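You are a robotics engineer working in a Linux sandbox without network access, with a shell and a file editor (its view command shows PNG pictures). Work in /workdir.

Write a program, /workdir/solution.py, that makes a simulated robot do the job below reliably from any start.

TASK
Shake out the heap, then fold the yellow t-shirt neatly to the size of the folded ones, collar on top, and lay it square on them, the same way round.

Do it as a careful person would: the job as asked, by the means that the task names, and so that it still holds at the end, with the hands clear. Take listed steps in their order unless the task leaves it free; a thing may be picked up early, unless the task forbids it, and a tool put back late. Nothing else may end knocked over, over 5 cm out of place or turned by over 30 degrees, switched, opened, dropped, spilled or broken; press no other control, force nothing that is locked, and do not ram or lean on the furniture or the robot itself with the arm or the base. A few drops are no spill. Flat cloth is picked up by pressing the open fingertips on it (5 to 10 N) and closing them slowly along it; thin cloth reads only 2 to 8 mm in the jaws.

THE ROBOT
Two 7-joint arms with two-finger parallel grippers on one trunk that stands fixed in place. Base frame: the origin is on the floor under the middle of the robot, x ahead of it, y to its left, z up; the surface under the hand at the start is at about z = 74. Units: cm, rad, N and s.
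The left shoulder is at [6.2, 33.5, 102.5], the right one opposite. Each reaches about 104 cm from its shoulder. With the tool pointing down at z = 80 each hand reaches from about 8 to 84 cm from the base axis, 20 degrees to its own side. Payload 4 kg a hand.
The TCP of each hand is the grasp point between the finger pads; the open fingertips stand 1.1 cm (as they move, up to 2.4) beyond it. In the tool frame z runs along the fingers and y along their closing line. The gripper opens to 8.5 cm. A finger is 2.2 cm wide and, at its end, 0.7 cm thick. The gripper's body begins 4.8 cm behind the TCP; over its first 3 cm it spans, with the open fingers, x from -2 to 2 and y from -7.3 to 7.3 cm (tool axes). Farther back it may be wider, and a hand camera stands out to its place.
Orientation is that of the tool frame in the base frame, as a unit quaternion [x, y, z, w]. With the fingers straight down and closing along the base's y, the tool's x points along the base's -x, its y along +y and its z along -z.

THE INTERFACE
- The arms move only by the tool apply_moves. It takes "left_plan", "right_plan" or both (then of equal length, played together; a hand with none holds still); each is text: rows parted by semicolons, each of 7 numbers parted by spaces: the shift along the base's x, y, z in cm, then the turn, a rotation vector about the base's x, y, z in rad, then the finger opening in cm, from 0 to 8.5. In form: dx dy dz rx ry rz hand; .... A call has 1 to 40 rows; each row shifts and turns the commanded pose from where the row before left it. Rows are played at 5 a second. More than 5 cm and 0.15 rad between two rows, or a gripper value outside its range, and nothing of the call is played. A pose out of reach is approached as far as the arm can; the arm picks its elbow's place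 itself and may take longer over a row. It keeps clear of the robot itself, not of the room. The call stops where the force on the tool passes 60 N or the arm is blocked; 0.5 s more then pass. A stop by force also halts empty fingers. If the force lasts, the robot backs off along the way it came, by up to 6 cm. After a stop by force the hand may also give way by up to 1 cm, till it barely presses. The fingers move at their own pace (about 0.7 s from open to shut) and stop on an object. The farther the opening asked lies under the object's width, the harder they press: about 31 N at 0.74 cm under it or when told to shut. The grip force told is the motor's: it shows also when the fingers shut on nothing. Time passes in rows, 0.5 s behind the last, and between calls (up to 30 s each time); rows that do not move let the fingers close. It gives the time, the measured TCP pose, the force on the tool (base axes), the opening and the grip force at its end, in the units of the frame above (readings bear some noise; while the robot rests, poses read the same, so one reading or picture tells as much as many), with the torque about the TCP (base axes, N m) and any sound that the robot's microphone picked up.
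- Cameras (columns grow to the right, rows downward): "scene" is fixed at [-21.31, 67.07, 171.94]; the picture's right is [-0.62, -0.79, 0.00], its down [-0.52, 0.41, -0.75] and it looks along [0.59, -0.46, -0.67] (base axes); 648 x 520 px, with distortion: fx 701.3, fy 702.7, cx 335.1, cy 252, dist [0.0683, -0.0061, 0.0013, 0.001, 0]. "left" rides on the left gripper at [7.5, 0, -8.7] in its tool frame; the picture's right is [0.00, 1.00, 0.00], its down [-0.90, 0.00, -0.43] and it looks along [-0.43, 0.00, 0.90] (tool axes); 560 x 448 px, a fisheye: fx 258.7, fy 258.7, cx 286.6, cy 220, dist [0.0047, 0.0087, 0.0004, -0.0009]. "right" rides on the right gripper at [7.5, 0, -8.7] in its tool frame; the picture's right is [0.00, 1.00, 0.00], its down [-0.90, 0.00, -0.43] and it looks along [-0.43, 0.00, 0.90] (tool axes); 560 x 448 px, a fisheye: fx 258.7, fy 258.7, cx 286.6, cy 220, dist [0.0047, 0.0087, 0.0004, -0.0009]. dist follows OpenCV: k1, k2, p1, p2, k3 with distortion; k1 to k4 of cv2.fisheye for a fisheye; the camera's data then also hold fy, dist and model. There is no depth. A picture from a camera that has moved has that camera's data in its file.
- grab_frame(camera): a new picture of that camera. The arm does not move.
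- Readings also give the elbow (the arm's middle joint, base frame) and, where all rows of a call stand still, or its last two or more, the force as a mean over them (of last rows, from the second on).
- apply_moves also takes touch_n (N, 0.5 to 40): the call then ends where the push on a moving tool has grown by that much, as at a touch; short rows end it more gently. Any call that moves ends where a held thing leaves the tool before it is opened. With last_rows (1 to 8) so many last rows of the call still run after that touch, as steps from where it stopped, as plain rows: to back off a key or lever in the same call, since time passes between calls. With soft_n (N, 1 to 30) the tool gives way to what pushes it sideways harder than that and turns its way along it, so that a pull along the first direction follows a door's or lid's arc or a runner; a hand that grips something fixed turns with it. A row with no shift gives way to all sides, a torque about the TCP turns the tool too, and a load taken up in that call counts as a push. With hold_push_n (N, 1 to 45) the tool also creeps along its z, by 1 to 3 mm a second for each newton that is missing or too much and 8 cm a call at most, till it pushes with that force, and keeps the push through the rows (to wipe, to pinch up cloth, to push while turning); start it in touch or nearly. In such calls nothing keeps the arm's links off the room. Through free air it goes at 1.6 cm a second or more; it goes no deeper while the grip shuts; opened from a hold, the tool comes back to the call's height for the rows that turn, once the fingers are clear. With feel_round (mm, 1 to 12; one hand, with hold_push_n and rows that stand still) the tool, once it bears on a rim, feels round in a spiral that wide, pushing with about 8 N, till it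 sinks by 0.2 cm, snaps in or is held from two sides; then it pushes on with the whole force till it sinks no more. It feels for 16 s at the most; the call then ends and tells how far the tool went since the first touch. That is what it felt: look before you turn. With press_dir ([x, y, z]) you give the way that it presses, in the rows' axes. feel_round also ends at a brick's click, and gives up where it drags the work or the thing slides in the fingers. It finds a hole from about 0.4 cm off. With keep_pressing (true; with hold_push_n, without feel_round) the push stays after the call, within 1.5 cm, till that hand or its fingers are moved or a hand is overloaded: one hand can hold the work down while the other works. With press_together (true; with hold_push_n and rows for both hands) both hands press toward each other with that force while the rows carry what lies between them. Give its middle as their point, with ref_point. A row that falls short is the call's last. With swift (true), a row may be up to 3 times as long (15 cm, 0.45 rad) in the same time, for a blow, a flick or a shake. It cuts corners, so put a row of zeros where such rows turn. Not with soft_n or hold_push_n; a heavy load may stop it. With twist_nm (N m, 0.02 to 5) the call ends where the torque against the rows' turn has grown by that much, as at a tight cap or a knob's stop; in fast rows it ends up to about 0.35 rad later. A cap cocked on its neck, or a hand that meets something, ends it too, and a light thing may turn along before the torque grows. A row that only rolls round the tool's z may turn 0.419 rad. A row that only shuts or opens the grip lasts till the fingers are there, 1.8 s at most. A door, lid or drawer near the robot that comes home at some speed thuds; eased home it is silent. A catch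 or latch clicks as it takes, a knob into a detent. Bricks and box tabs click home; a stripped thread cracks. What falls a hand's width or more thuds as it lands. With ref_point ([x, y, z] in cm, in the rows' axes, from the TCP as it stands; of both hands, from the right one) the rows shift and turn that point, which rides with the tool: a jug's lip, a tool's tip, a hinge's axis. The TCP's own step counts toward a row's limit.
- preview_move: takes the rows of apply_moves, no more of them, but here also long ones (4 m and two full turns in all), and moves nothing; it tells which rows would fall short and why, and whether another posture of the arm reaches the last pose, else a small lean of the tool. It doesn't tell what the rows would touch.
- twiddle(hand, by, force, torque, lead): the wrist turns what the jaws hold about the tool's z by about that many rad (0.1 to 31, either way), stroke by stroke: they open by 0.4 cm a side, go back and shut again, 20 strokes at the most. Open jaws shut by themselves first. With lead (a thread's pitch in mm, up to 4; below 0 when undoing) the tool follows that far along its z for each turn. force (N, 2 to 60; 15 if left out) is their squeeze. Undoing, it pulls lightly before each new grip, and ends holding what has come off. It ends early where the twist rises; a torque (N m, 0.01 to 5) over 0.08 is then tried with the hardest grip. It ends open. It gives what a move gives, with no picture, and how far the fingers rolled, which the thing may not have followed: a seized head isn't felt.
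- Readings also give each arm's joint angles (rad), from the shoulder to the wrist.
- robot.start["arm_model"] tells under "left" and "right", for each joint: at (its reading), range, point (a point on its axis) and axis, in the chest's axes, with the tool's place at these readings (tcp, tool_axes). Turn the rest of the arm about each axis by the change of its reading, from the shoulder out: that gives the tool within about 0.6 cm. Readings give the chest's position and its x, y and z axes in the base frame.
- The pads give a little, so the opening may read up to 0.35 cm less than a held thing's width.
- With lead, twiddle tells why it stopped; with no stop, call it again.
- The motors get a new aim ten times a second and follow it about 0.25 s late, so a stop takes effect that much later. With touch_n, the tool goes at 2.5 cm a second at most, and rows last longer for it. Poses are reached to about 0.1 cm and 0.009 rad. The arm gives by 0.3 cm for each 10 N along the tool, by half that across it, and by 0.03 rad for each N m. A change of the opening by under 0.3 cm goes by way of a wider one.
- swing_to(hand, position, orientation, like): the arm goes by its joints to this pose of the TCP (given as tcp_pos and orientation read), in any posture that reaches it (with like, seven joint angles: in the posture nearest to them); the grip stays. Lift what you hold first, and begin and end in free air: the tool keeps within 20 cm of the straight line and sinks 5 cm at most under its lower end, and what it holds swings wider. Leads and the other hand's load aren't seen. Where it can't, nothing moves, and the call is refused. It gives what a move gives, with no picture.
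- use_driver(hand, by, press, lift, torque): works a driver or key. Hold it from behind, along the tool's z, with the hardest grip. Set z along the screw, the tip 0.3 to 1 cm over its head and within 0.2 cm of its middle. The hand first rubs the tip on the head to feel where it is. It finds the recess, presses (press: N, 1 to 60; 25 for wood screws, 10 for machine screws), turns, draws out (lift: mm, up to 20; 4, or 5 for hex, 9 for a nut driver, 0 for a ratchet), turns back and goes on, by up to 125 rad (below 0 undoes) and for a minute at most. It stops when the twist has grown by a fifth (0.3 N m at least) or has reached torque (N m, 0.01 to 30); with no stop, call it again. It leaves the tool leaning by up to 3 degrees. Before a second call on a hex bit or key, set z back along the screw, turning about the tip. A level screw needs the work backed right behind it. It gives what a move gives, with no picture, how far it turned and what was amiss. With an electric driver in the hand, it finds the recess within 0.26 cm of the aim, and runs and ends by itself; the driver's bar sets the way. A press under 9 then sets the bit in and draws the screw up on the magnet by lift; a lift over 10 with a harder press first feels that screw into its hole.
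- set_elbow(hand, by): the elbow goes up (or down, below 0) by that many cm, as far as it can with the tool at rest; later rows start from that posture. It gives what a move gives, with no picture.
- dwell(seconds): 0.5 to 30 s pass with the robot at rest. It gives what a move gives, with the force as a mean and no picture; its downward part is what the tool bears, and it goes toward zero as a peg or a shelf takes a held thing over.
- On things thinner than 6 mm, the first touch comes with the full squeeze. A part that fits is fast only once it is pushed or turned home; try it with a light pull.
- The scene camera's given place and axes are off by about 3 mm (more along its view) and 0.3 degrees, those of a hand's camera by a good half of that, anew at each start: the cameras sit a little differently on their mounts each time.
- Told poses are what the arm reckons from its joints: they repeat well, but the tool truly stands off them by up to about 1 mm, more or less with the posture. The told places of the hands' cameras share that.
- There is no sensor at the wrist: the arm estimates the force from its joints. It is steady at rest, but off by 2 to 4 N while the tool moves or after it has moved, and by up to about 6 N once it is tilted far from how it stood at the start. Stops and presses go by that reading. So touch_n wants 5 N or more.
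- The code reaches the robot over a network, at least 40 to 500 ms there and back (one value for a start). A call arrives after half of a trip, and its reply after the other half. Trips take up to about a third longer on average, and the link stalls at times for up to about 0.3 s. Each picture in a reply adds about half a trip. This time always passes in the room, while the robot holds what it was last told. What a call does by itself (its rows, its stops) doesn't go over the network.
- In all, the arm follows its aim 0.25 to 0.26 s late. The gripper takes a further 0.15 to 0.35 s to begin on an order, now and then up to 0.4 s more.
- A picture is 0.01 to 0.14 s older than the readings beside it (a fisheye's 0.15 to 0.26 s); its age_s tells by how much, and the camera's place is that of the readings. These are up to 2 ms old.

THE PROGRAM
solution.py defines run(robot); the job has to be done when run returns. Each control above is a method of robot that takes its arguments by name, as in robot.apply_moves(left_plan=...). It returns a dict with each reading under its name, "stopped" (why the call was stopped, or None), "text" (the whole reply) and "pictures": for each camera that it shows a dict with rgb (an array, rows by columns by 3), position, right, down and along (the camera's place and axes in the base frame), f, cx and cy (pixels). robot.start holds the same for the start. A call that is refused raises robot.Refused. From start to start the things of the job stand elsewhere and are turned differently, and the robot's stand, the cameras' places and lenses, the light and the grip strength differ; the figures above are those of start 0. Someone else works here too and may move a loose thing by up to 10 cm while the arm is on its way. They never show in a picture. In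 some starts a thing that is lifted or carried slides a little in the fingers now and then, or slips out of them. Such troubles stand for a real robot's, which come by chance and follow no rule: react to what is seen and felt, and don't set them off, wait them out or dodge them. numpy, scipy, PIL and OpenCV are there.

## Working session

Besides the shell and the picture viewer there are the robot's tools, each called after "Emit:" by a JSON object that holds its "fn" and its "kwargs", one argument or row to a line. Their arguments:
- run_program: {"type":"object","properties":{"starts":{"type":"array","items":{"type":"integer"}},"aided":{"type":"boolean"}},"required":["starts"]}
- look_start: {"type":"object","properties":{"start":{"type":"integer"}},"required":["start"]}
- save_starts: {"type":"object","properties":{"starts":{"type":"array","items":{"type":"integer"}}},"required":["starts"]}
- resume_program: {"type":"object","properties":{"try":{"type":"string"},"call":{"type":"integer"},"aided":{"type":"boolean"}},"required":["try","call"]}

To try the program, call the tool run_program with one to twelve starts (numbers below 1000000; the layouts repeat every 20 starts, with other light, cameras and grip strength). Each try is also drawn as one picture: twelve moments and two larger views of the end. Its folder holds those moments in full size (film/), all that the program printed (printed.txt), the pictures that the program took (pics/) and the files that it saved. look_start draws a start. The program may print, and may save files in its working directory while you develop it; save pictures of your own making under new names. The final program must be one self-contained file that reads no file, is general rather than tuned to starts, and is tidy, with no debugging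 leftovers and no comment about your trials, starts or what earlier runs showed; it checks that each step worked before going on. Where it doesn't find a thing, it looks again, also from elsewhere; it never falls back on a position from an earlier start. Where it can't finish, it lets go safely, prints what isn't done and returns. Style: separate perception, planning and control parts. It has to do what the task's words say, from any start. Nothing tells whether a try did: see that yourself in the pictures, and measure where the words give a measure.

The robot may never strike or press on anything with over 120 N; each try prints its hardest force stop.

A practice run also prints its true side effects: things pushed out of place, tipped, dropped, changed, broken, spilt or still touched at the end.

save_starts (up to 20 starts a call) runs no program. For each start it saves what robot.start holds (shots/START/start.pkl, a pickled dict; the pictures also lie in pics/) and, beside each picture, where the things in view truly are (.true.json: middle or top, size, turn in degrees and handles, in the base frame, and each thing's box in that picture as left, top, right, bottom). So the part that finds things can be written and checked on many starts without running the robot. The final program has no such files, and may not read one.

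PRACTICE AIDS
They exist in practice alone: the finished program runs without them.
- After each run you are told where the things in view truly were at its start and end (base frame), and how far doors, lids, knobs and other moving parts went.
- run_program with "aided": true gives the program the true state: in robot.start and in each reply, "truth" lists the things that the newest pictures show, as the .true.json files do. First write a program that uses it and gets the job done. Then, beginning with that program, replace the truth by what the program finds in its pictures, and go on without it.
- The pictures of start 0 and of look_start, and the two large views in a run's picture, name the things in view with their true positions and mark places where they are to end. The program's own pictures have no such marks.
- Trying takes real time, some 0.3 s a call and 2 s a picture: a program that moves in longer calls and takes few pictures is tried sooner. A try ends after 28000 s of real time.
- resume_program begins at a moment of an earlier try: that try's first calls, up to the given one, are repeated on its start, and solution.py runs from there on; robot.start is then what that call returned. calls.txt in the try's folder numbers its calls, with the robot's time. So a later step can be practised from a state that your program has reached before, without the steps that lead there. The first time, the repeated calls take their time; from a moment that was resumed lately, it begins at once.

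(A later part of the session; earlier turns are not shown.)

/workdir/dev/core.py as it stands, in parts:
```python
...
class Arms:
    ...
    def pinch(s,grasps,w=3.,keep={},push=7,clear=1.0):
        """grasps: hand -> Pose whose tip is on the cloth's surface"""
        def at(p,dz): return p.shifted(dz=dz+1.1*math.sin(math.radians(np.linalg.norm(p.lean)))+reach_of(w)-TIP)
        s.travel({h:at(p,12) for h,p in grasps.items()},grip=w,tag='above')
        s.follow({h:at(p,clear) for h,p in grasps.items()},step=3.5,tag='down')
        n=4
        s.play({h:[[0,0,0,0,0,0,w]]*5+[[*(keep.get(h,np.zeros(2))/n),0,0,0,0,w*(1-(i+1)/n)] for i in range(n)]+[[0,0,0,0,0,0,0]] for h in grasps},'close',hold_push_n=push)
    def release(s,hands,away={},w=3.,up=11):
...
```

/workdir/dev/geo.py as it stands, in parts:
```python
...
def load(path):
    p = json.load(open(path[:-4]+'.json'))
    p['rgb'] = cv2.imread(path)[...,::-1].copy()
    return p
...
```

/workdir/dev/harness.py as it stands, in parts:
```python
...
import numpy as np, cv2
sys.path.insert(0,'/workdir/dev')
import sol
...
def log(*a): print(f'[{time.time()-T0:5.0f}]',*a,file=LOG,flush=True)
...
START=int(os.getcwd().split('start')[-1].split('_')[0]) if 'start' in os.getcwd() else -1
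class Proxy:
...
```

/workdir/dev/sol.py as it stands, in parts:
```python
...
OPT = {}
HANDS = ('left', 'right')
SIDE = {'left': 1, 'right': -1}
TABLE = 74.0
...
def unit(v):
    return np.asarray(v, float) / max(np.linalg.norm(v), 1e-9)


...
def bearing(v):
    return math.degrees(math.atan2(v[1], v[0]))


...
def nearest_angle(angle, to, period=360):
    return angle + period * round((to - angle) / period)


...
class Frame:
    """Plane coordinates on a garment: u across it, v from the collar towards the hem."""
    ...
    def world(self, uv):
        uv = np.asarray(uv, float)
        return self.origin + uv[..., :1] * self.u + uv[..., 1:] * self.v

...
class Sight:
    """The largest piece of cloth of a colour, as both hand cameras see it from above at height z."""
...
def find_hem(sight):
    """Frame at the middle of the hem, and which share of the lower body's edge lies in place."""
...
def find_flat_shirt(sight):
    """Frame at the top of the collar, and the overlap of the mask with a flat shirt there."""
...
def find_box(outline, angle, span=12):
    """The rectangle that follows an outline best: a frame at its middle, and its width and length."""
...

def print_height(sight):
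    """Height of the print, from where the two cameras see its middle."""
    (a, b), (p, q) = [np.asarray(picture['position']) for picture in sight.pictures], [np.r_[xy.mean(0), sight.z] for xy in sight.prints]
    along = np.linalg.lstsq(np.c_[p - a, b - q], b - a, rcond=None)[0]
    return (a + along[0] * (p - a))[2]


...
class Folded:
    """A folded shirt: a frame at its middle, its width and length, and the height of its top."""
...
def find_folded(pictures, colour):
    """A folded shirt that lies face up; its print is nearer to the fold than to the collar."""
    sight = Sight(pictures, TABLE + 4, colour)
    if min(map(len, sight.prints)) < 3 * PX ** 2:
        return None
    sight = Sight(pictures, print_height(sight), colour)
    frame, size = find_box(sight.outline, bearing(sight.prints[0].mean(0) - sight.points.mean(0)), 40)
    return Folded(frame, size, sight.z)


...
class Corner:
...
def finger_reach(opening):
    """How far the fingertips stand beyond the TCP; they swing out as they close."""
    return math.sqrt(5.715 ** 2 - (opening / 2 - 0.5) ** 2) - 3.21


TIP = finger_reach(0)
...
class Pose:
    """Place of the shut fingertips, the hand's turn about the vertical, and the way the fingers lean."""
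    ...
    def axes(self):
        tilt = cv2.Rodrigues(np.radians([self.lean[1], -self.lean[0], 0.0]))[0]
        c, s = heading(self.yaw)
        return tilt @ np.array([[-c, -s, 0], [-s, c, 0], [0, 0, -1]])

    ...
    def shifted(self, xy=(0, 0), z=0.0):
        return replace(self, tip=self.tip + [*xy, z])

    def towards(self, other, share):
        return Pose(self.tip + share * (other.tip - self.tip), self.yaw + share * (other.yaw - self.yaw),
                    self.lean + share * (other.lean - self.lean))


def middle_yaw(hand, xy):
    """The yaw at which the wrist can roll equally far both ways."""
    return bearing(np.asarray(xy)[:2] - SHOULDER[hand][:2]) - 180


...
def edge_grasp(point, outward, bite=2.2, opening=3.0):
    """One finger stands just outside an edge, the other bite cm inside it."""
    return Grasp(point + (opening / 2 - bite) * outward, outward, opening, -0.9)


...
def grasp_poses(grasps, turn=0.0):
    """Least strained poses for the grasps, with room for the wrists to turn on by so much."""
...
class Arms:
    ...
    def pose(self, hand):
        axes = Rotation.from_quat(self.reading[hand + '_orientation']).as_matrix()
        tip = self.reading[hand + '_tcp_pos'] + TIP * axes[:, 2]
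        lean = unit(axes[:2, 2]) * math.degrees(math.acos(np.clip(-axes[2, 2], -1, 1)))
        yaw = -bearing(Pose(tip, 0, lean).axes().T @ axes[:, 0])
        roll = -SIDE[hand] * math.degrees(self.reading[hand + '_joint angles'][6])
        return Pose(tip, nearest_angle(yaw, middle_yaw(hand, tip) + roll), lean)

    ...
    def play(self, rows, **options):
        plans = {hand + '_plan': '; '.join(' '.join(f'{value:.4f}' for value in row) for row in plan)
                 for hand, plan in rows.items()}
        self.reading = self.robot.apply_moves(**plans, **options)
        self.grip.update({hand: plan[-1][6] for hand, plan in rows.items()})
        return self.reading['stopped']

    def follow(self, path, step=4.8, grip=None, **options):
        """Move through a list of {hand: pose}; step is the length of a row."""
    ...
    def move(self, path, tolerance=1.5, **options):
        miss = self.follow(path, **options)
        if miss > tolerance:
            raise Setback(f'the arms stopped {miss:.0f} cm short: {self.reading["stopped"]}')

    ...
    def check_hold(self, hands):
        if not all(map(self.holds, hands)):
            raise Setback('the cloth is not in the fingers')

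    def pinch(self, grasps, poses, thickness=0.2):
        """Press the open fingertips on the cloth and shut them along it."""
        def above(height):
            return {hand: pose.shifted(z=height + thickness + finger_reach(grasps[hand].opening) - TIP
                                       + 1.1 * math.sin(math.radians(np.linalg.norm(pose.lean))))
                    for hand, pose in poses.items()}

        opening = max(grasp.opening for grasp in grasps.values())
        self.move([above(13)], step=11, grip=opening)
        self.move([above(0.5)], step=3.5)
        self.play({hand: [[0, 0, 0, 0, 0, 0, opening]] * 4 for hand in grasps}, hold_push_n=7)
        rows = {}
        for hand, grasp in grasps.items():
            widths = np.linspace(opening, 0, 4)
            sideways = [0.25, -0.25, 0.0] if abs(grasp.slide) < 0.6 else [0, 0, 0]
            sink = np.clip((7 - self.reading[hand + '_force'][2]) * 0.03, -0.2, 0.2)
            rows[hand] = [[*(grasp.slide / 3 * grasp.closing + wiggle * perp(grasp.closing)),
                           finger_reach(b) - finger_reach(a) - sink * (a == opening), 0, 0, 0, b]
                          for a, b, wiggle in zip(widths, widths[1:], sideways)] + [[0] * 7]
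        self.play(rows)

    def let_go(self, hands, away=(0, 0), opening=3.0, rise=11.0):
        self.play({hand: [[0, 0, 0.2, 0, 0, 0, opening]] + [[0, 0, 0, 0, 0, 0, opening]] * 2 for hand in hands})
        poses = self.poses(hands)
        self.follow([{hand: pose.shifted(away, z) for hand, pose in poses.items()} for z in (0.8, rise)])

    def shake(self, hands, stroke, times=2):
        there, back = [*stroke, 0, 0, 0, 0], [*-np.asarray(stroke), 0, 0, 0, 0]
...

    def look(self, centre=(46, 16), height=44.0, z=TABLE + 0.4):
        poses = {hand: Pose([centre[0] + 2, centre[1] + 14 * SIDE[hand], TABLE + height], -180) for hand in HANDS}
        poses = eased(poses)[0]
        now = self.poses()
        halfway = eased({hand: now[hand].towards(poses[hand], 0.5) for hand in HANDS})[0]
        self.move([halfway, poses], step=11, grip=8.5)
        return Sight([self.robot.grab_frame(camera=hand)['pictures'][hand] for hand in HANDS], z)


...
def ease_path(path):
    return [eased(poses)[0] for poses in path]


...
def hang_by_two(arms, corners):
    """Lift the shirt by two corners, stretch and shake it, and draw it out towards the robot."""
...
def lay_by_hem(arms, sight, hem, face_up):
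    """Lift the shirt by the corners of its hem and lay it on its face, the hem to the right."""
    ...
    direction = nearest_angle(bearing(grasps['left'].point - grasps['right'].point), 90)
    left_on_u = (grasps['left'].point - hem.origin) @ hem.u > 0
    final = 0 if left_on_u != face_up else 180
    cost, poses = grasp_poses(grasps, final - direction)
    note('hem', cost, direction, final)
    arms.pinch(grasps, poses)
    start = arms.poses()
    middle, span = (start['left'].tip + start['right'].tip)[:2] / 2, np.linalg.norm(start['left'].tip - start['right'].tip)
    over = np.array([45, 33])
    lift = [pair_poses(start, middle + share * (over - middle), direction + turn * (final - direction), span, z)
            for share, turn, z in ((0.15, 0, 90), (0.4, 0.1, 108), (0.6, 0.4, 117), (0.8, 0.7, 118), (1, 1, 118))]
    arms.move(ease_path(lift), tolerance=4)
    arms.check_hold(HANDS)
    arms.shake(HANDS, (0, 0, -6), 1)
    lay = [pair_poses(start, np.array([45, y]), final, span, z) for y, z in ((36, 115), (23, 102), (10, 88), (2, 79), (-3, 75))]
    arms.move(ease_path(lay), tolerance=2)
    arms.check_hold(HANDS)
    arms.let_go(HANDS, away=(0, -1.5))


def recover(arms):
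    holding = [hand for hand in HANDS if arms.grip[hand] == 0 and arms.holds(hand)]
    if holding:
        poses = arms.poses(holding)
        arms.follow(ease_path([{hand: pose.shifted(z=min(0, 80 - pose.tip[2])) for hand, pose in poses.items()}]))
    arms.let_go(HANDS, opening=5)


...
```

View /tmp/a.png

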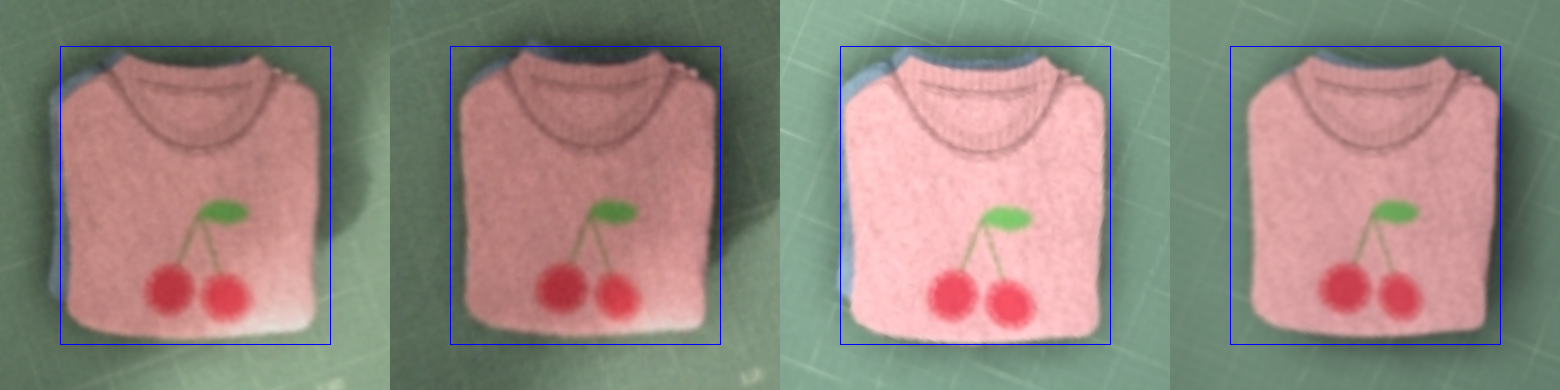

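```bash
cd /workdir/dev; python3 - <<'E'
s=open('sol.py').read()
s=s.replace('''    sight = Sight(pictures, print_height(sight), colour)
    frame, size = find_box(sight.outline, bearing(sight.prints[0].mean(0) - sight.points.mean(0)), 40)
    return Folded(frame, size, sight.z)
''','''    top = print_height(sight)
    sight = Sight(pictures, top - 1, colour)
    frame, _ = find_box(sight.outline, bearing(sight.prints[0].mean(0) - sight.points.mean(0)), 40)
    low, high = extent(frame, sight.outline)
    return Folded(Frame(frame.world((low + high) / 2), frame.angle), high - low, top)
''')
s=s.replace('''def print_height(sight):''','''def extent(frame, points):
    local = frame.local(points)
    return local.min(0), local.max(0)


def print_height(sight):''')
# pinch with re-bite
s=s.replace('''        self.play(rows)

    def let_go''','''        self.play(rows)
        for _ in range(OPT.get('rebite', 2)):
            slack = [hand for hand in grasps if self.reading[hand + '_finger_force'] < 17]
            if not slack:
                break
            self.play({hand: [[0] * 6 + [max(self.reading[hand + '_opening'] + 0.1, 0.45)], [0] * 7, [0] * 7] for hand in slack})

    def let_go''')
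s=s.replace('''    def pinch(self, grasps, poses, thickness=0.2):''','''    def pinch(self, grasps, poses, thickness=0.2, push=7):''')
s=s.replace("hold_push_n=7)","hold_push_n=push)").replace("np.clip((7 - self","np.clip((push - self")
s=s.replace('''    def look(self, centre=(46, 16), height=44.0, z=TABLE + 0.4):''','''    def look(self, centre=(46, 16), height=44.0, z=TABLE + 0.4):
        return Sight(self.pictures(centre, height), z)

    def pictures(self, centre, height):''')
s=s.replace('''        return Sight([self.robot.grab_frame(camera=hand)['pictures'][hand] for hand in HANDS], z)''','''        return [self.robot.grab_frame(camera=hand)['pictures'][hand] for hand in HANDS]''')
s=s.replace("over = np.array([45, 33])","over = np.array([47, 33])").replace("np.array([45, y]), final, span, z) for y, z in ((36, 115), (23, 102), (10, 88), (2, 79), (-3, 75))","np.array([47, y]), final, span, z) for y, z in ((37, 114), (25, 101), (12, 87), (4, 78.5), (-1, 75))")
s+='''

def arc_path(start, ends, rise, count=8):
    """Half circles from the poses to the end points, flattened to a share of their height."""
    path = []
    for angle in np.linspace(0, math.pi, count + 1)[1:]:
        path.append({hand: pose.towards(Pose(ends[hand], pose.yaw), (1 - math.cos(angle)) / 2).shifted(
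            z=rise * np.linalg.norm(ends[hand][:2] - pose.tip[:2]) / 2 * math.sin(angle)) for hand, pose in start.items()})
    return [{hand: replace(pose, lean=(0, 0)) for hand, pose in poses.items()} for poses in path]


def fold_side(arms, sight, shirt, side, line):
    """Turn the sleeve and the side of the body in, about the line u = side * line."""
    local, edge = shirt.local(sight.points) * [side, 1], shirt.local(sight.outline) * [side, 1]
    upper = local[local[:, 1] < 24]
    sleeve = upper[upper[:, 0] > upper[:, 0].max() - 3, 1].mean()
    hem = np.percentile(local[local[:, 0] > 10, 1], 99.5) - 2
    grasps, ends = {}, {}
    for hand, v, z in (('left', sleeve, 1.3), ('right', hem, 1.0)):
        u = edge[abs(edge[:, 1] - v) < 0.8, 0].max()
        grasps[hand] = edge_grasp(shirt.world([side * u, v]), side * shirt.u)
        ends[hand] = np.r_[shirt.world([side * (2 * line - u + 2.3), v]), TABLE + z]
    arms.pinch(grasps, grasp_poses(grasps)[1])
    arms.check_hold(HANDS)
    arms.move(ease_path(arc_path(arms.poses(), ends, 0.8)))
    arms.let_go(HANDS, away=-1.5 * side * shirt.u)


def fold_in_half(arms, sight, strip, length):
    """Carry the hem up to the shoulders."""
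    edge = strip.local(sight.outline)
    grasps, ends = {}, {}
    for hand in HANDS:
        u = SIDE[hand] * 6.3
        v = edge[abs(edge[:, 0] - u) < 1, 1].max()
        grasps[hand] = edge_grasp(strip.world([u, v]), strip.v, 2.5, 3.5)
        ends[hand] = np.r_[strip.world([u, 2 * length - v + 3.5]), TABLE + 1.6]
    arms.pinch(grasps, grasp_poses(grasps)[1], thickness=0.5)
    arms.check_hold(HANDS)
    arms.move(ease_path(arc_path(arms.poses(), ends, 0.7)))
    arms.let_go(HANDS, away=-1.5 * strip.v)


def top_frame(sight, angle):
    """Frame at the top of the collar of a partly folded shirt, and the shirt's width and length."""
    box, size = find_box(sight.outline, angle)
    top = extent(box, sight.outline)[0][1]
    return Frame(box.world([0, top]), box.angle), np.array([size[0], size[1] / 2 - top])
'''
open('sol.py','w').write(s)
E
cat > /workdir/solution.py <<'E'
import sys
sys.path.insert(0,'/workdir/dev')
from harness import *
from sol import *
STARTS=[6,12,19,26,32,39,46,52,59,66,72,79]
A=np.array
def quick_flat(arms):
    C=lambda p: Corner(A(p)+1.6*unit(A(p)-[45,13]),unit(A(p)-[45,13]),0.3)
    hang_by_two(arms,{'left':C([42.2,20.5]),'right':C([50.5,6.])})
    for i in range(3):
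        sight=arms.look(); hem,fit=find_hem(sight); shirt,ov=find_flat_shirt(sight); log('see',sight.area,sight.print_area,fit,ov)
        if ov>0.84 and sight.print_area<2 and abs(nearest_angle(shirt.angle,-90)+90)<10: break
        lay_by_hem(arms,sight,hem,sight.print_area>2)
    return sight,shirt
def carried(start,F,G,z,lean=(0,0)):
    """poses that keep their place in frame F, mirrored into frame G"""
    turn=nearest_angle(G.angle-F.angle-180,90)
    return {h:Pose([*G.world([-F.local(p.tip[:2])[0],0]),z],p.yaw+turn,lean) for h,p in start.items()}
def run(robot):
    k=STARTS.index(START); TR=[0,0,0,1,1,1,2,2,3,3,4,4][k]
    OPT.update(hem=1,bite=2.2,rebite=2); log('TR',TR)
    arms=Arms(Proxy(robot))
    pile=find_folded(arms.pictures((44,-22),36),'pink'); log(pile,[t for t in robot.start['truth'] if 'pink' in t['name']])
    try:
        sight,shirt=quick_flat(arms)
        for side in (1,-1): fold_side(arms,sight,shirt,side,8.7)
        sight=arms.look((47,18),38,TABLE+.7); strip,size=top_frame(sight,shirt.angle); log('strip',strip,size)
        B=strip
        if TR<4:
            fold_in_half(arms,sight,strip,19.6)
            sight=arms.look((47,26),34,TABLE+1); B,size=top_frame(sight,strip.angle); log('bundle',B,size)
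        L=size[1]; P=pile.frame; turn=nearest_angle(P.angle-B.angle-180,90)
        if TR==0: grasps={'right':edge_grasp(B.world([0,L]),B.v,3.3,4.5)}
        elif TR==1: grasps={'right':edge_grasp(B.world([0,L]),B.v,3.3,5)}
        elif TR==2: grasps={h:edge_grasp(B.world([SIDE[h]*(size[0]/2-1),L-1]),unit(B.v+SIDE[h]*B.u),3.3,4.5) for h in HANDS}
        else:
            edge=B.local(sight.outline)
            grasps={h:edge_grasp(B.world([SIDE[h]*6.8,edge[abs(edge[:,0]-SIDE[h]*6.8)<1,1].min()]),-B.v,3.0,4) for h in HANDS}
        hands=list(grasps)
        if len(hands)==1: arms.move([{'left':Pose([42,52,112],-180)}],step=11)
        cost,poses=grasp_poses(grasps,turn+40); log('cost',cost)
        if TR==1:
            g=grasps['right']; p=poses['right']; ln=-25*B.v; w=5.
            def lower(w,s,z):   # lower fingertip at s beyond the fold, z over the table
                q=Pose([0,0,0],p.yaw,ln); ax=q.axes(); cl=ax[:,1]*np.sign(ax[:2,1]@B.v)
                off=cl*w/2+ax[:,2]*(finger_reach(w)-TIP)
                return {'right':Pose(np.r_[B.world([0,L+s]),TABLE+z]-off,p.yaw,ln)}
            arms.move([lower(w,1.5,12)],step=11,grip=w); arms.move([lower(w,1.5,.9)],step=3.5)
            arms.play({'right':[[0]*6+[w]]*4},hold_push_n=5)
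            z=arms.pose('right').tip[2]-lower(w,1.5,0)['right'].tip[2]; log('z',z)
            arms.move([lower(w,-1,z+.05)],step=1)
            for ww in (3.5,2,0): arms.follow([lower(max(ww,.6),-1.3,z+.05)],grip=ww)
            arms.play({'right':[[0]*7]})
        else: arms.pinch(grasps,poses,thickness=1.0,push=9)
        start=arms.poses(hands); hang=L-1.5
        F=Frame(B.world([0,L-1.5 if TR<3 else 3.5]),B.angle)
        def at(c,share,z,lean=(0,0)):
            G=Frame(A(c,float),B.angle+share*turn)
            return {h:Pose([*G.world([F.local(p.tip[:2])[0],0]),z],p.yaw+share*turn,lean) for h,p in start.items()}
        on=lambda s,z,lean=0: at(P.world([0,-s]),1,pile.z+z,-lean*P.v)
        mid=B.world([0,L/2]); H=pile.size[1]/2+.2
        if TR<3:
            path=[at((F.origin+mid)/2,0,TABLE+10),at(mid,0,TABLE+hang+4),at([52,5],.5,pile.z+hang+5),on(16,hang+4)]
            lay=[on(15,hang-2),on(5,hang-7),on(-4,6),on(-H+2.5,2.2),on(-H+1.5,1.3)]; away=1.5*P.v
        elif TR==3:
            hang=L-4
            path=[at((F.origin+mid)/2,0,TABLE+10),at(mid,0,TABLE+hang+4),at([46,5],.5,pile.z+hang+5),on(-9,hang+4)]
            lay=[on(-10,hang+.5),on(-6,hang-2),on(1,6),on(H-5,2.2),on(H-3.8,1.3)]; away=-1.5*P.v
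        else:
            hang=L-4
            path=[at(B.world([0,10]),0,TABLE+18),at(mid,0,TABLE+hang+4),at([48,3],.5,pile.z+hang+3),on(7,hang+3)]
            lay=[on(7,hang),on(-8,hang-15),on(-8,13),on(-4,11),on(1,6),on(H-5,2.2),on(H-3.8,1.3)]; away=-1.5*P.v
        arms.move(ease_path(path),tolerance=3); arms.check_hold(hands)
        arms.move(ease_path(lay),step=3.5)
        arms.let_go(hands,away=away,opening=3.5)
    except Setback as e:
        log('SETBACK',e); recover(arms)
    Sight(arms.pictures(pile.frame.origin+[0,4],36),pile.z+1)
E
cd /workdir; python3 -c "
import ast;ast.parse(open('solution.py').read())
import sys;sys.path.insert(0,'dev');import sol"
```

```text
(no output)
```

```bash
cd /workdir/dev; cat > mock.py <<'E'
import pickle, numpy as np, math, copy
from scipy.spatial.transform import Rotation as R
import sol
class Mock:
    class Refused(Exception): pass
    def __init__(s,pics):
        s.start=pickle.load(open('/workdir/shots/6/start.pkl','rb')); s.start.setdefault('truth',[]); s.r=copy.deepcopy({k:v for k,v in s.start.items() if k!='pictures'}); s.pics=pics; s.i=0
        s.r.update(stopped=None,text='')
    def apply_moves(s,swift=False,**kw):
        r=s.r=dict(s.r); n=0
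        for h in sol.HANDS:
            if h+'_plan' not in kw: continue
            rows=np.array([[float(x) for x in w.split()] for w in kw[h+'_plan'].split(';')]); k=3 if swift else 1; n=len(rows)
            assert len(rows)<=40 and rows.shape[1]==7 and (rows[:,6]>=0).all() and (rows[:,6]<=8.5).all()
            assert np.linalg.norm(rows[:,:3],axis=1).max()<=5*k and np.linalg.norm(rows[:,3:6],axis=1).max()<=.15*k,rows
            q=R.from_quat(r[h+'_orientation']); p=np.array(r[h+'_tcp_pos'],float); j=list(r[h+'_joint angles'])
            for w in rows:
                a=sol.middle_yaw(h,p); p=p+w[:3]; q=R.from_rotvec(w[3:6])*q
                j[6]-=sol.SIDE[h]*(w[5]-math.radians(sol.middle_yaw(h,p)-a))
            r[h+'_tcp_pos']=p.tolist(); r[h+'_orientation']=q.as_quat().tolist(); r[h+'_joint angles']=j
            r[h+'_opening']=max(.3,rows[-1,6]); r[h+'_finger_force']=30*(rows[-1,6]==0); r[h+'_force']=[0,0,7]
        r['t']+=n*.2+.7
        return r
    def dwell(s,**k): return s.r
    set_elbow=dwell
    def grab_frame(s,camera):
        P=s.pics[min(s.i//2,len(s.pics)-1)]; s.i+=1
        return dict(s.r,pictures={camera:P[camera=='right']})
def sight(run,n): return pickle.load(open(f'/workdir/runs/{run}/sight{n:02d}.pkl','rb'))[0]
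E
cat > /tmp/t.py <<'E'
import sys,glob,os; sys.path[:0]=['/workdir/dev','/workdir']
st=sys.argv[1]; os.makedirs(f'/tmp/m/x_start{st}',exist_ok=True); os.chdir(f'/tmp/m/x_start{st}'); open('log.txt','w')
from mock import *; from geo import load
import solution
g=lambda st,i: [load(f) for f in sorted(glob.glob(f'/workdir/runs/005_start{st}/pics/*.png'))[i:(i+2) or None]]
solution.run(Mock([g(14,-2),sight('006_start19',3),sight('006_start19',4),g(30,-6),g(30,-4),g(30,-2)]))
E
for s in 6 26 46 59 72; do python3 /tmp/t.py $s; echo == $s; sed -n '/cost/,$p' /tmp/m/x_start$s/log.txt | cut -c8-220 | sed -e 's/F\[[^]]*\]//g' -e 's/ o[0-9.]* g[0-9]* e\[[^]]*\]//g' | grep -v 'let_go\|look\|pictures\|sight'; done; grep fold_ /tmp/m/x_start6/log.txt | cut -c8-220 | sed -e 's/F\[[^]]*\]//g' -e 's/ o[0-9.]* g[0-9]* e\[[^]]*\]//g' | grep -v let_go
```

```text
== 6
 cost 0.3542049828159705
 #58 t=88.2 pinch r:[42.7 11.6 87.7] y-180 ln[0 0]  
    TEXT ['']
 #59 t=89.7 pinch r:[42.7 11.6 75.2] y-180 ln[0 0]  
    TEXT ['']
 #60 t=91.2 pinch r:[42.7 11.6 75.2] y-180 ln[0 0]  
    TEXT ['']
 #61 t=92.7 pinch r:[42.7 12.5 75.4] y-180 ln[0 0]  
    TEXT ['']
 #62 t=97.2  r:[ 61.2 -22.2  98.4] y-69 ln[0 0]  
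    TEXT ['']
 #63 t=100.3  r:[ 38.4 -31.   79.2] y-69 ln[0 0]  
    TEXT ['']
    TEXT ['']
    TEXT ['']
    TEXT ['']
== 26
 cost 0.3564266938715647
 #58 t=88.4  r:[42.7 11.4 86.7] y-180 ln[ 0 25]  
    TEXT ['']
 #59 t=89.9  r:[42.7 11.4 75.6] y-180 ln[ 0 25]  
    TEXT ['']
 #60 t=91.4  r:[42.7 11.4 75.6] y-180 ln[ 0 25]  
    TEXT ['']
 z 0.9000004259105907
 #61 t=92.7  r:[42.7 13.9 75.7] y-180 ln[ 0 25]  
    TEXT ['']
 #62 t=93.6  r:[42.7 13.4 75.6] y-180 ln[ 0 25]  
    TEXT ['']
 #63 t=94.5  r:[42.7 12.7 75.4] y-180 ln[ 0 25]  
    TEXT ['']
 #64 t=95.4  r:[42.7 12.1 75.1] y-180 ln[ 0 25]  
    TEXT ['']
 #65 t=96.3  r:[42.7 12.1 75.1] y-180 ln[ 0 25]  
    TEXT ['']
 #66 t=101.2  r:[ 61.2 -22.2  98.4] y-69 ln[0 0]  
    TEXT ['']
 #67 t=104.3  r:[ 38.4 -31.   79.2] y-69 ln[0 0]  
    TEXT ['']
    TEXT ['']
    TEXT ['']
    TEXT ['']
== 46
 cost 3.3375446704264133
 #57 t=88.5 pinch l:[48.2 12.2 88.5] y-315 ln[-30 -30]  r:[37.2 12.2 87.8] y-225 ln[0 0]  
    TEXT ['']
 #58 t=90.0 pinch l:[48.2 12.2 76. ] y-315 ln[-30 -30]  r:[37.2 12.2 75.3] y-225 ln[0 0]  
    TEXT ['']
 #59 t=91.5 pinch l:[48.2 12.2 76. ] y-315 ln[-30 -30]  r:[37.2 12.2 75.3] y-225 ln[0 0]  
    TEXT ['']
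 #60 t=93.0 pinch l:[47.5 12.9 76.2] y-315 ln[-30 -30]  r:[37.9 12.9 75.4] y-225 ln[0 0]  
    TEXT ['']
 #61 t=97.9  l:[ 59.4 -17.7  98.4] y-204 ln[  5 -25]  r:[ 62.9 -26.7  98.4] y-114 ln[-1 28]  
    TEXT ['']
 #62 t=101.0  l:[ 36.6 -26.5  79.2] y-204 ln[  9 -25]  r:[ 40.1 -35.5  79.2] y-114 ln[-4 27]  
    TEXT ['']
    TEXT ['']
    TEXT ['']
    TEXT ['']
== 59
 cost 3.704053419806695
 #57 t=87.3 pinch l:[49.5 25.7 88. ] y-180 ln[-12   0]  r:[35.9 27.3 88.1] y-180 ln[17  0]  
    TEXT ['']
 #58 t=88.8 pinch l:[49.5 25.7 75.5] y-180 ln[-12   0]  r:[35.9 27.3 75.6] y-180 ln[17  0]  
    TEXT ['']
 #59 t=90.3 pinch l:[49.5 25.7 75.5] y-180 ln[-12   0]  r:[35.9 27.3 75.6] y-180 ln[17  0]  
    TEXT ['']
 #60 t=91.8 pinch l:[49.5 24.8 75.7] y-180 ln[-12   0]  r:[35.9 26.4 75.8] y-180 ln[17  0]  
    TEXT ['']
 #61 t=96.5  l:[ 35.4 -24.9  95.9] y-69 ln[-32 -39]  r:[ 40.3 -37.6  95.9] y-69 ln[0 1]  
    TEXT ['']
 #62 t=99.2  l:[ 49.5 -19.4  79.2] y-69 ln[-18 -29]  r:[ 54.4 -32.1  79.2] y-69 ln[-2  5]  
    TEXT ['']
    TEXT ['']
    TEXT ['']
    TEXT ['']
== 72
 cost 4.296032790364345
 #47 t=74.1 pinch l:[50.  19.1 88. ] y-180 ln[-9  0]  r:[36.4 20.9 88.2] y-180 ln[19  0]  
    TEXT ['']
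 #48 t=75.6 pinch l:[50.  19.1 75.5] y-180 ln[-9  0]  r:[36.4 20.9 75.7] y-180 ln[19  0]  
    TEXT ['']
 #49 t=77.1 pinch l:[50.  19.1 75.5] y-180 ln[-9  0]  r:[36.4 20.9 75.7] y-180 ln[19  0]  
    TEXT ['']
 #50 t=78.6 pinch l:[50.  18.2 75.6] y-180 ln[-9  0]  r:[36.4 20.  75.8] y-180 ln[19  0]  
    TEXT ['']
 #51 t=83.9  l:[ 50.3 -19.1 112.3] y-69 ln[ -7 -37]  r:[ 55.2 -31.8 112.3] y-69 ln[0 0]  
    TEXT ['']
 #52 t=88.0  l:[ 49.5 -19.4  79.2] y-69 ln[-18 -29]  r:[ 54.4 -32.1  79.2] y-69 ln[-2  5]  
    TEXT ['']
    TEXT ['']
    TEXT ['']
    TEXT ['']
 #30 t=50.2 pinch/fold_side l:[61.8 22.5 87.2] y-273 ln[ 0 -1]  r:[57.6 -2.5 87.2] y-93 ln[0 1]  
 #31 t=51.7 pinch/fold_side l:[61.8 22.5 74.7] y-273 ln[ 0 -1]  r:[57.6 -2.5 74.7] y-93 ln[0 1]  
 #32 t=53.2 pinch/fold_side l:[61.8 22.5 74.7] y-273 ln[ 0 -1]  r:[57.6 -2.5 74.7] y-93 ln[0 1]  
 #33 t=54.7 pinch/fold_side l:[60.9 22.5 74.7] y-273 ln[ 0 -1]  r:[56.7 -2.5 74.7] y-93 ln[0 1]  
 #34 t=57.0 fold_side l:[48.4 23.2 75.3] y-273 ln[ 0 -1]  r:[49.9 -2.1 75. ] y-93 ln[0 1]  
 #37 t=60.9 pinch/fold_side l:[28.8 23.7 87.5] y-273 ln[ 1 17]  r:[31.  -1.5 87.4] y-93 ln[ 1 16]  
 #38 t=62.4 pinch/fold_side l:[28.8 23.7 75. ] y-273 ln[ 1 17]  r:[31.  -1.5 74.9] y-93 ln[ 1 16]  
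 #39 t=63.9 pinch/fold_side l:[28.8 23.7 75. ] y-273 ln[ 1 17]  r:[31.  -1.5 74.9] y-93 ln[ 1 16]  
 #40 t=65.4 pinch/fold_side l:[29.7 23.6 75. ] y-273 ln[ 1 17]  r:[31.9 -1.5 75. ] y-93 ln[ 1 16]  
 #41 t=68.1 fold_side l:[43.4 22.9 75.3] y-273 ln[ 0 -1]  r:[38.6 -1.9 75. ] y-93 ln[0 1]  
 #47 t=74.5 pinch/fold_in_half l:[49.5 -6.2 87.7] y-180 ln[-15   0]  r:[36.9 -6.4 87.8] y-180 ln[23  0]  
 #48 t=76.0 pinch/fold_in_half l:[49.5 -6.2 75.2] y-180 ln[-15   0]  r:[36.9 -6.4 75.3] y-180 ln[23  0]  
 #49 t=77.5 pinch/fold_in_half l:[49.5 -6.2 75.2] y-180 ln[-15   0]  r:[36.9 -6.4 75.3] y-180 ln[23  0]  
 #50 t=79.0 pinch/fold_in_half l:[49.5 -5.3 75.3] y-180 ln[-15   0]  r:[36.9 -5.5 75.4] y-180 ln[23  0]  
 #51 t=81.7 fold_in_half l:[49.5 19.6 75.6] y-180 ln[-15  -3]  r:[36.9 19.8 75.6] y-180 ln[17  3]  
```

Emit:
{"fn": "run_program", "kwargs": {
  "starts": [6,12,19,26,32,39,46,52,59,66,72,79],
  "aided": true
}}

```text
start 6: the program crashed; ended at 4 s after 1 calls; force stops 0; side effects: none; picture: runs/007_start6/film.png
truly, at the start (base frame, cm): yellow t-shirt middle [44.8, 12.4, 77.4], its own corners (two of the hem, then the upper outer ends) [[35.2, 9.3, 74.3], [44.4, 8.9, 74.1], [51.7, 5.2, 74.4], [41.4, 21.9, 74.1]], the middle of its top edge [54.3, 16.4, 75.1], 23% lying open; folded pink t-shirt middle [41.5, -28.7, 77.0], turned -116.0 degrees; folded blue t-shirt middle [41.7, -28.5, 75.0], turned -118.0 degrees
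truly, at the end (base frame, cm): yellow t-shirt middle [44.8, 12.4, 77.4], its own corners (two of the hem, then the upper outer ends) [[35.2, 9.3, 74.3], [44.4, 8.9, 74.1], [51.7, 5.2, 74.4], [41.4, 21.9, 74.1]], the middle of its top edge [54.3, 16.4, 75.1], 23% lying open; folded pink t-shirt middle [41.5, -28.7, 77.0], turned -116.0 degrees; folded blue t-shirt middle [41.7, -28.5, 75.0], turned -118.0 degrees
Traceback (most recent call last):
  File "solution.py", line 23, in run
    pile=find_folded(arms.pictures((44,-22),36),'pink'); log(pile,[t for t in robot.start['truth'] if 'pink' in t['name']])
                     ~~~~~~~~~~~~~^^^^^^^^^^^^^
  File "/workdir/dev/sol.py", line 530, in pictures
    self.move([halfway, poses], step=11, grip=8.5)
    ~~~~~~~~~^^^^^^^^^^^^^^^^^^^^^^^^^^^^^^^^^^^^^
  File "/workdir/dev/sol.py", line 478, in move
    raise Setback(f'the arms stopped {miss:.0f} cm short: {self.reading["stopped"]}')
sol.Setback: the arms stopped 12 cm short: None

start 12: the program ran to its end; ended at 30 s after 15 calls; force stops 0; side effects: none; picture: runs/007_start12/film.png
truly, at the start (base frame, cm): yellow t-shirt middle [44.8, 12.4, 77.4], its own corners (two of the hem, then the upper outer ends) [[35.2, 9.3, 74.3], [44.4, 8.9, 74.1], [51.7, 5.2, 74.4], [41.4, 22.0, 74.1]], the middle of its top edge [54.3, 16.5, 75.1], 23% lying open; folded pink t-shirt middle [44.1, -29.1, 77.0], turned -105.0 degrees; folded blue t-shirt middle [44.5, -28.7, 75.0], turned -108.0 degrees
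truly, at the end (base frame, cm): yellow t-shirt middle [50.0, 10.2, 77.3], its own corners (two of the hem, then the upper outer ends) [[46.9, 15.3, 74.1], [51.1, 7.6, 75.9], [49.2, 6.8, 80.5], [53.3, 8.0, 74.1]], the middle of its top edge [43.2, 5.9, 77.5], 19% lying open; folded pink t-shirt middle [44.1, -29.1, 77.0], turned -105.0 degrees; folded blue t-shirt middle [44.5, -28.7, 75.0], turned -108.0 degrees

start 19: the program ran to its end; ended at 156 s after 72 calls; force stops 0; side effects: none; picture: runs/007_start19/film.png
truly, at the start (base frame, cm): yellow t-shirt middle [44.8, 12.4, 77.4], its own corners (two of the hem, then the upper outer ends) [[35.2, 9.3, 74.3], [44.4, 8.9, 74.1], [51.7, 5.2, 74.4], [41.4, 22.0, 74.1]], the middle of its top edge [54.3, 16.5, 75.1], 23% lying open; folded pink t-shirt middle [45.8, -28.0, 77.0], turned -75.0 degrees; folded blue t-shirt middle [46.2, -27.0, 75.0], turned -78.0 degrees
truly, at the end (base frame, cm): yellow t-shirt middle [46.1, -26.7, 79.7], its own corners (two of the hem, then the upper outer ends) [[52.2, -20.2, 78.3], [55.7, -33.7, 78.4], [57.8, -26.8, 80.8], [53.5, -17.9, 76.4]], the middle of its top edge [52.4, -25.2, 78.2], 30% lying open; folded pink t-shirt middle [45.8, -28.0, 77.0], turned -75.0 degrees; folded blue t-shirt middle [46.2, -27.0, 75.0], turned -78.0 degrees

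start 26: the program crashed; ended at 73 s after 33 calls; force stops 0; side effects: none; picture: runs/007_start26/film.png
truly, at the start (base frame, cm): yellow t-shirt middle [44.8, 12.4, 77.4], its own corners (two of the hem, then the upper outer ends) [[35.2, 9.3, 74.3], [44.4, 8.9, 74.1], [51.7, 5.2, 74.4], [41.4, 22.0, 74.1]], the middle of its top edge [54.3, 16.5, 75.1], 23% lying open; folded pink t-shirt middle [41.5, -28.7, 77.0], turned -116.0 degrees; folded blue t-shirt middle [41.7, -28.5, 75.0], turned -118.0 degrees
truly, at the end (base frame, cm): yellow t-shirt middle [46.7, 8.0, 74.8], its own corners (two of the hem, then the upper outer ends) [[31.4, 21.4, 74.2], [58.8, 23.0, 74.2], [68.5, 3.0, 75.1], [28.2, 2.8, 74.2]], the middle of its top edge [47.0, 11.3, 74.7], 65% lying open
Traceback (most recent call last):
  File "solution.py", line 78, in run
    Sight(arms.pictures(pile.frame.origin+[0,4],36),pile.z+1)
                        ^^^^^^^^^^
AttributeError: 'NoneType' object has no attribute 'frame'

start 32: the program ran to its end; ended at 172 s after 74 calls; force stops 0; side effects: none; picture: runs/007_start32/film.png
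truly, at the start (base frame, cm): yellow t-shirt middle [44.8, 12.4, 77.4], its own corners (two of the hem, then the upper outer ends) [[35.2, 9.3, 74.3], [44.4, 8.9, 74.1], [51.7, 5.2, 74.4], [41.4, 22.0, 74.1]], the middle of its top edge [54.3, 16.5, 75.1], 23% lying open; folded pink t-shirt middle [44.1, -29.1, 77.0], turned -105.0 degrees; folded blue t-shirt middle [44.5, -28.7, 75.0], turned -108.0 degrees
truly, at the end (base frame, cm): yellow t-shirt middle [44.7, -28.8, 79.5], its own corners (two of the hem, then the upper outer ends) [[51.9, -29.8, 78.2], [48.5, -39.6, 78.0], [51.4, -36.4, 78.9], [56.7, -22.5, 74.9]], the middle of its top edge [52.4, -31.0, 78.9], 32% lying open; folded pink t-shirt middle [44.1, -29.1, 77.0], turned -105.0 degrees; folded blue t-shirt middle [44.5, -28.7, 75.0], turned -108.0 degrees

start 39: the program ran to its end; ended at 36 s after 15 calls; force stops 0; side effects: none; picture: runs/007_start39/film.png
truly, at the start (base frame, cm): yellow t-shirt middle [44.8, 12.4, 77.4], its own corners (two of the hem, then the upper outer ends) [[35.2, 9.3, 74.3], [44.4, 8.9, 74.1], [51.7, 5.2, 74.4], [41.4, 21.9, 74.1]], the middle of its top edge [54.3, 16.4, 75.1], 23% lying open; folded pink t-shirt middle [45.8, -28.0, 77.0], turned -75.0 degrees; folded blue t-shirt middle [46.2, -27.0, 75.0], turned -78.0 degrees
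truly, at the end (base frame, cm): yellow t-shirt middle [49.6, 10.0, 77.3], its own corners (two of the hem, then the upper outer ends) [[42.5, 8.9, 74.2], [48.9, 5.0, 76.1], [49.0, 7.5, 80.1], [53.9, 11.7, 74.1]], the middle of its top edge [53.0, 3.0, 74.3], 18% lying open; folded pink t-shirt middle [45.8, -28.0, 77.0], turned -75.0 degrees; folded blue t-shirt middle [46.2, -27.0, 75.0], turned -78.0 degrees

start 46: the program ran to its end; ended at 36 s after 15 calls; force stops 0; side effects: none; picture: runs/007_start46/film.png
truly, at the start (base frame, cm): yellow t-shirt middle [44.8, 12.4, 77.4], its own corners (two of the hem, then the upper outer ends) [[35.2, 9.3, 74.3], [44.4, 8.9, 74.1], [51.7, 5.2, 74.4], [41.4, 22.0, 74.1]], the middle of its top edge [54.3, 16.5, 75.1], 23% lying open; folded pink t-shirt middle [41.5, -28.7, 77.0], turned -116.0 degrees; folded blue t-shirt middle [41.7, -28.5, 75.0], turned -118.0 degrees
truly, at the end (base frame, cm): yellow t-shirt middle [50.3, 10.2, 76.9], its own corners (two of the hem, then the upper outer ends) [[44.3, 13.9, 74.2], [50.3, 9.7, 76.0], [48.3, 6.1, 80.0], [54.2, 10.6, 74.6]], the middle of its top edge [49.5, 3.1, 76.1], 18% lying open; folded pink t-shirt middle [41.5, -28.7, 77.0], turned -116.0 degrees; folded blue t-shirt middle [41.7, -28.5, 75.0], turned -118.0 degrees

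start 52: the program ran to its end; ended at 31 s after 15 calls; force stops 0; side effects: none; picture: runs/007_start52/film.png
truly, at the start (base frame, cm): yellow t-shirt middle [44.8, 12.4, 77.4], its own corners (two of the hem, then the upper outer ends) [[35.2, 9.3, 74.3], [44.4, 8.9, 74.1], [51.7, 5.2, 74.4], [41.4, 21.9, 74.1]], the middle of its top edge [54.3, 16.4, 75.1], 23% lying open; folded pink t-shirt middle [44.1, -29.1, 77.0], turned -105.0 degrees; folded blue t-shirt middle [44.5, -28.8, 75.0], turned -108.0 degrees
truly, at the end (base frame, cm): yellow t-shirt middle [49.7, 9.2, 77.0], its own corners (two of the hem, then the upper outer ends) [[41.6, 9.7, 74.2], [47.9, 5.3, 76.0], [48.3, 7.1, 80.4], [54.1, 11.2, 74.1]], the middle of its top edge [54.0, 4.1, 74.2], 18% lying open; folded pink t-shirt middle [44.1, -29.1, 77.0], turned -105.0 degrees; folded blue t-shirt middle [44.5, -28.8, 75.0], turned -108.0 degrees

start 59: the program ran to its end; ended at 91 s after 36 calls; force stops 0; side effects: none; picture: runs/007_start59/film.png
truly, at the start (base frame, cm): yellow t-shirt middle [44.8, 12.4, 77.4], its own corners (two of the hem, then the upper outer ends) [[35.2, 9.3, 74.3], [44.4, 8.9, 74.1], [51.7, 5.2, 74.4], [41.4, 22.0, 74.1]], the middle of its top edge [54.3, 16.5, 75.1], 23% lying open; folded pink t-shirt middle [45.8, -28.0, 77.0], turned -75.0 degrees; folded blue t-shirt middle [46.2, -27.0, 75.0], turned -78.0 degrees
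truly, at the end (base frame, cm): yellow t-shirt middle [46.9, 7.1, 74.8], its own corners (two of the hem, then the upper outer ends) [[31.5, 21.1, 74.2], [59.1, 23.2, 74.2], [68.7, 1.4, 74.3], [27.1, 1.6, 74.1]], the middle of its top edge [47.8, 10.1, 76.1], 68% lying open; folded pink t-shirt middle [45.8, -28.0, 77.0], turned -75.0 degrees; folded blue t-shirt middle [46.2, -27.0, 75.0], turned -78.0 degrees

start 66: the program ran to its end; ended at 153 s after 65 calls; force stops 0; side effects: none; picture: runs/007_start66/film.png
truly, at the start (base frame, cm): yellow t-shirt middle [44.8, 12.4, 77.4], its own corners (two of the hem, then the upper outer ends) [[35.2, 9.3, 74.3], [44.4, 8.9, 74.1], [51.7, 5.2, 74.4], [41.4, 21.9, 74.1]], the middle of its top edge [54.3, 16.4, 75.1], 23% lying open; folded pink t-shirt middle [41.5, -28.7, 77.0], turned -116.0 degrees; folded blue t-shirt middle [41.7, -28.5, 75.0], turned -118.0 degrees
truly, at the end (base frame, cm): yellow t-shirt middle [49.2, 21.8, 75.6], its own corners (two of the hem, then the upper outer ends) [[57.0, 27.9, 76.1], [44.8, 31.2, 77.2], [45.7, 24.2, 75.1], [56.0, 20.1, 76.1]], the middle of its top edge [51.4, 32.0, 74.2], 28% lying open; folded pink t-shirt middle [41.5, -28.7, 77.0], turned -116.0 degrees; folded blue t-shirt middle [41.7, -28.5, 75.0], turned -118.0 degrees

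start 72: the program ran to its end; ended at 116 s after 55 calls; force stops 0; side effects: none; picture: runs/007_start72/film.png
truly, at the start (base frame, cm): yellow t-shirt middle [44.8, 12.4, 77.4], its own corners (two of the hem, then the upper outer ends) [[35.2, 9.3, 74.3], [44.4, 8.9, 74.1], [51.7, 5.2, 74.4], [41.4, 21.9, 74.1]], the middle of its top edge [54.3, 16.4, 75.1], 23% lying open; folded pink t-shirt middle [44.1, -29.1, 77.0], turned -105.0 degrees; folded blue t-shirt middle [44.5, -28.8, 75.0], turned -108.0 degrees
truly, at the end (base frame, cm): yellow t-shirt middle [46.8, 17.0, 74.8], its own corners (two of the hem, then the upper outer ends) [[53.1, -1.6, 76.2], [39.1, -2.5, 75.4], [41.0, 26.6, 76.4], [52.8, 23.6, 75.5]], the middle of its top edge [46.8, 34.4, 74.2], 55% lying open; folded pink t-shirt middle [44.1, -29.1, 77.0], turned -105.0 degrees; folded blue t-shirt middle [44.5, -28.8, 75.0], turned -108.0 degrees

start 79: the program ran to its end; ended at 124 s after 60 calls; force stops 0; side effects: none; picture: runs/007_start79/film.png
truly, at the start (base frame, cm): yellow t-shirt middle [44.8, 12.4, 77.4], its own corners (two of the hem, then the upper outer ends) [[35.2, 9.3, 74.3], [44.4, 8.9, 74.1], [51.7, 5.2, 74.4], [41.4, 22.0, 74.1]], the middle of its top edge [54.3, 16.5, 75.1], 23% lying open; folded pink t-shirt middle [45.8, -28.0, 77.0], turned -75.0 degrees; folded blue t-shirt middle [46.2, -27.0, 75.0], turned -78.0 degrees
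truly, at the end (base frame, cm): yellow t-shirt middle [46.8, 17.2, 74.9], its own corners (two of the hem, then the upper outer ends) [[51.8, -2.7, 76.0], [40.6, -1.7, 75.8], [42.7, 25.3, 76.0], [50.1, 23.3, 75.1]], the middle of its top edge [46.0, 34.5, 74.2], 51% lying open; folded pink t-shirt middle [45.8, -28.0, 77.0], turned -75.0 degrees; folded blue t-shirt middle [46.2, -27.0, 75.0], turned -78.0 degrees
```

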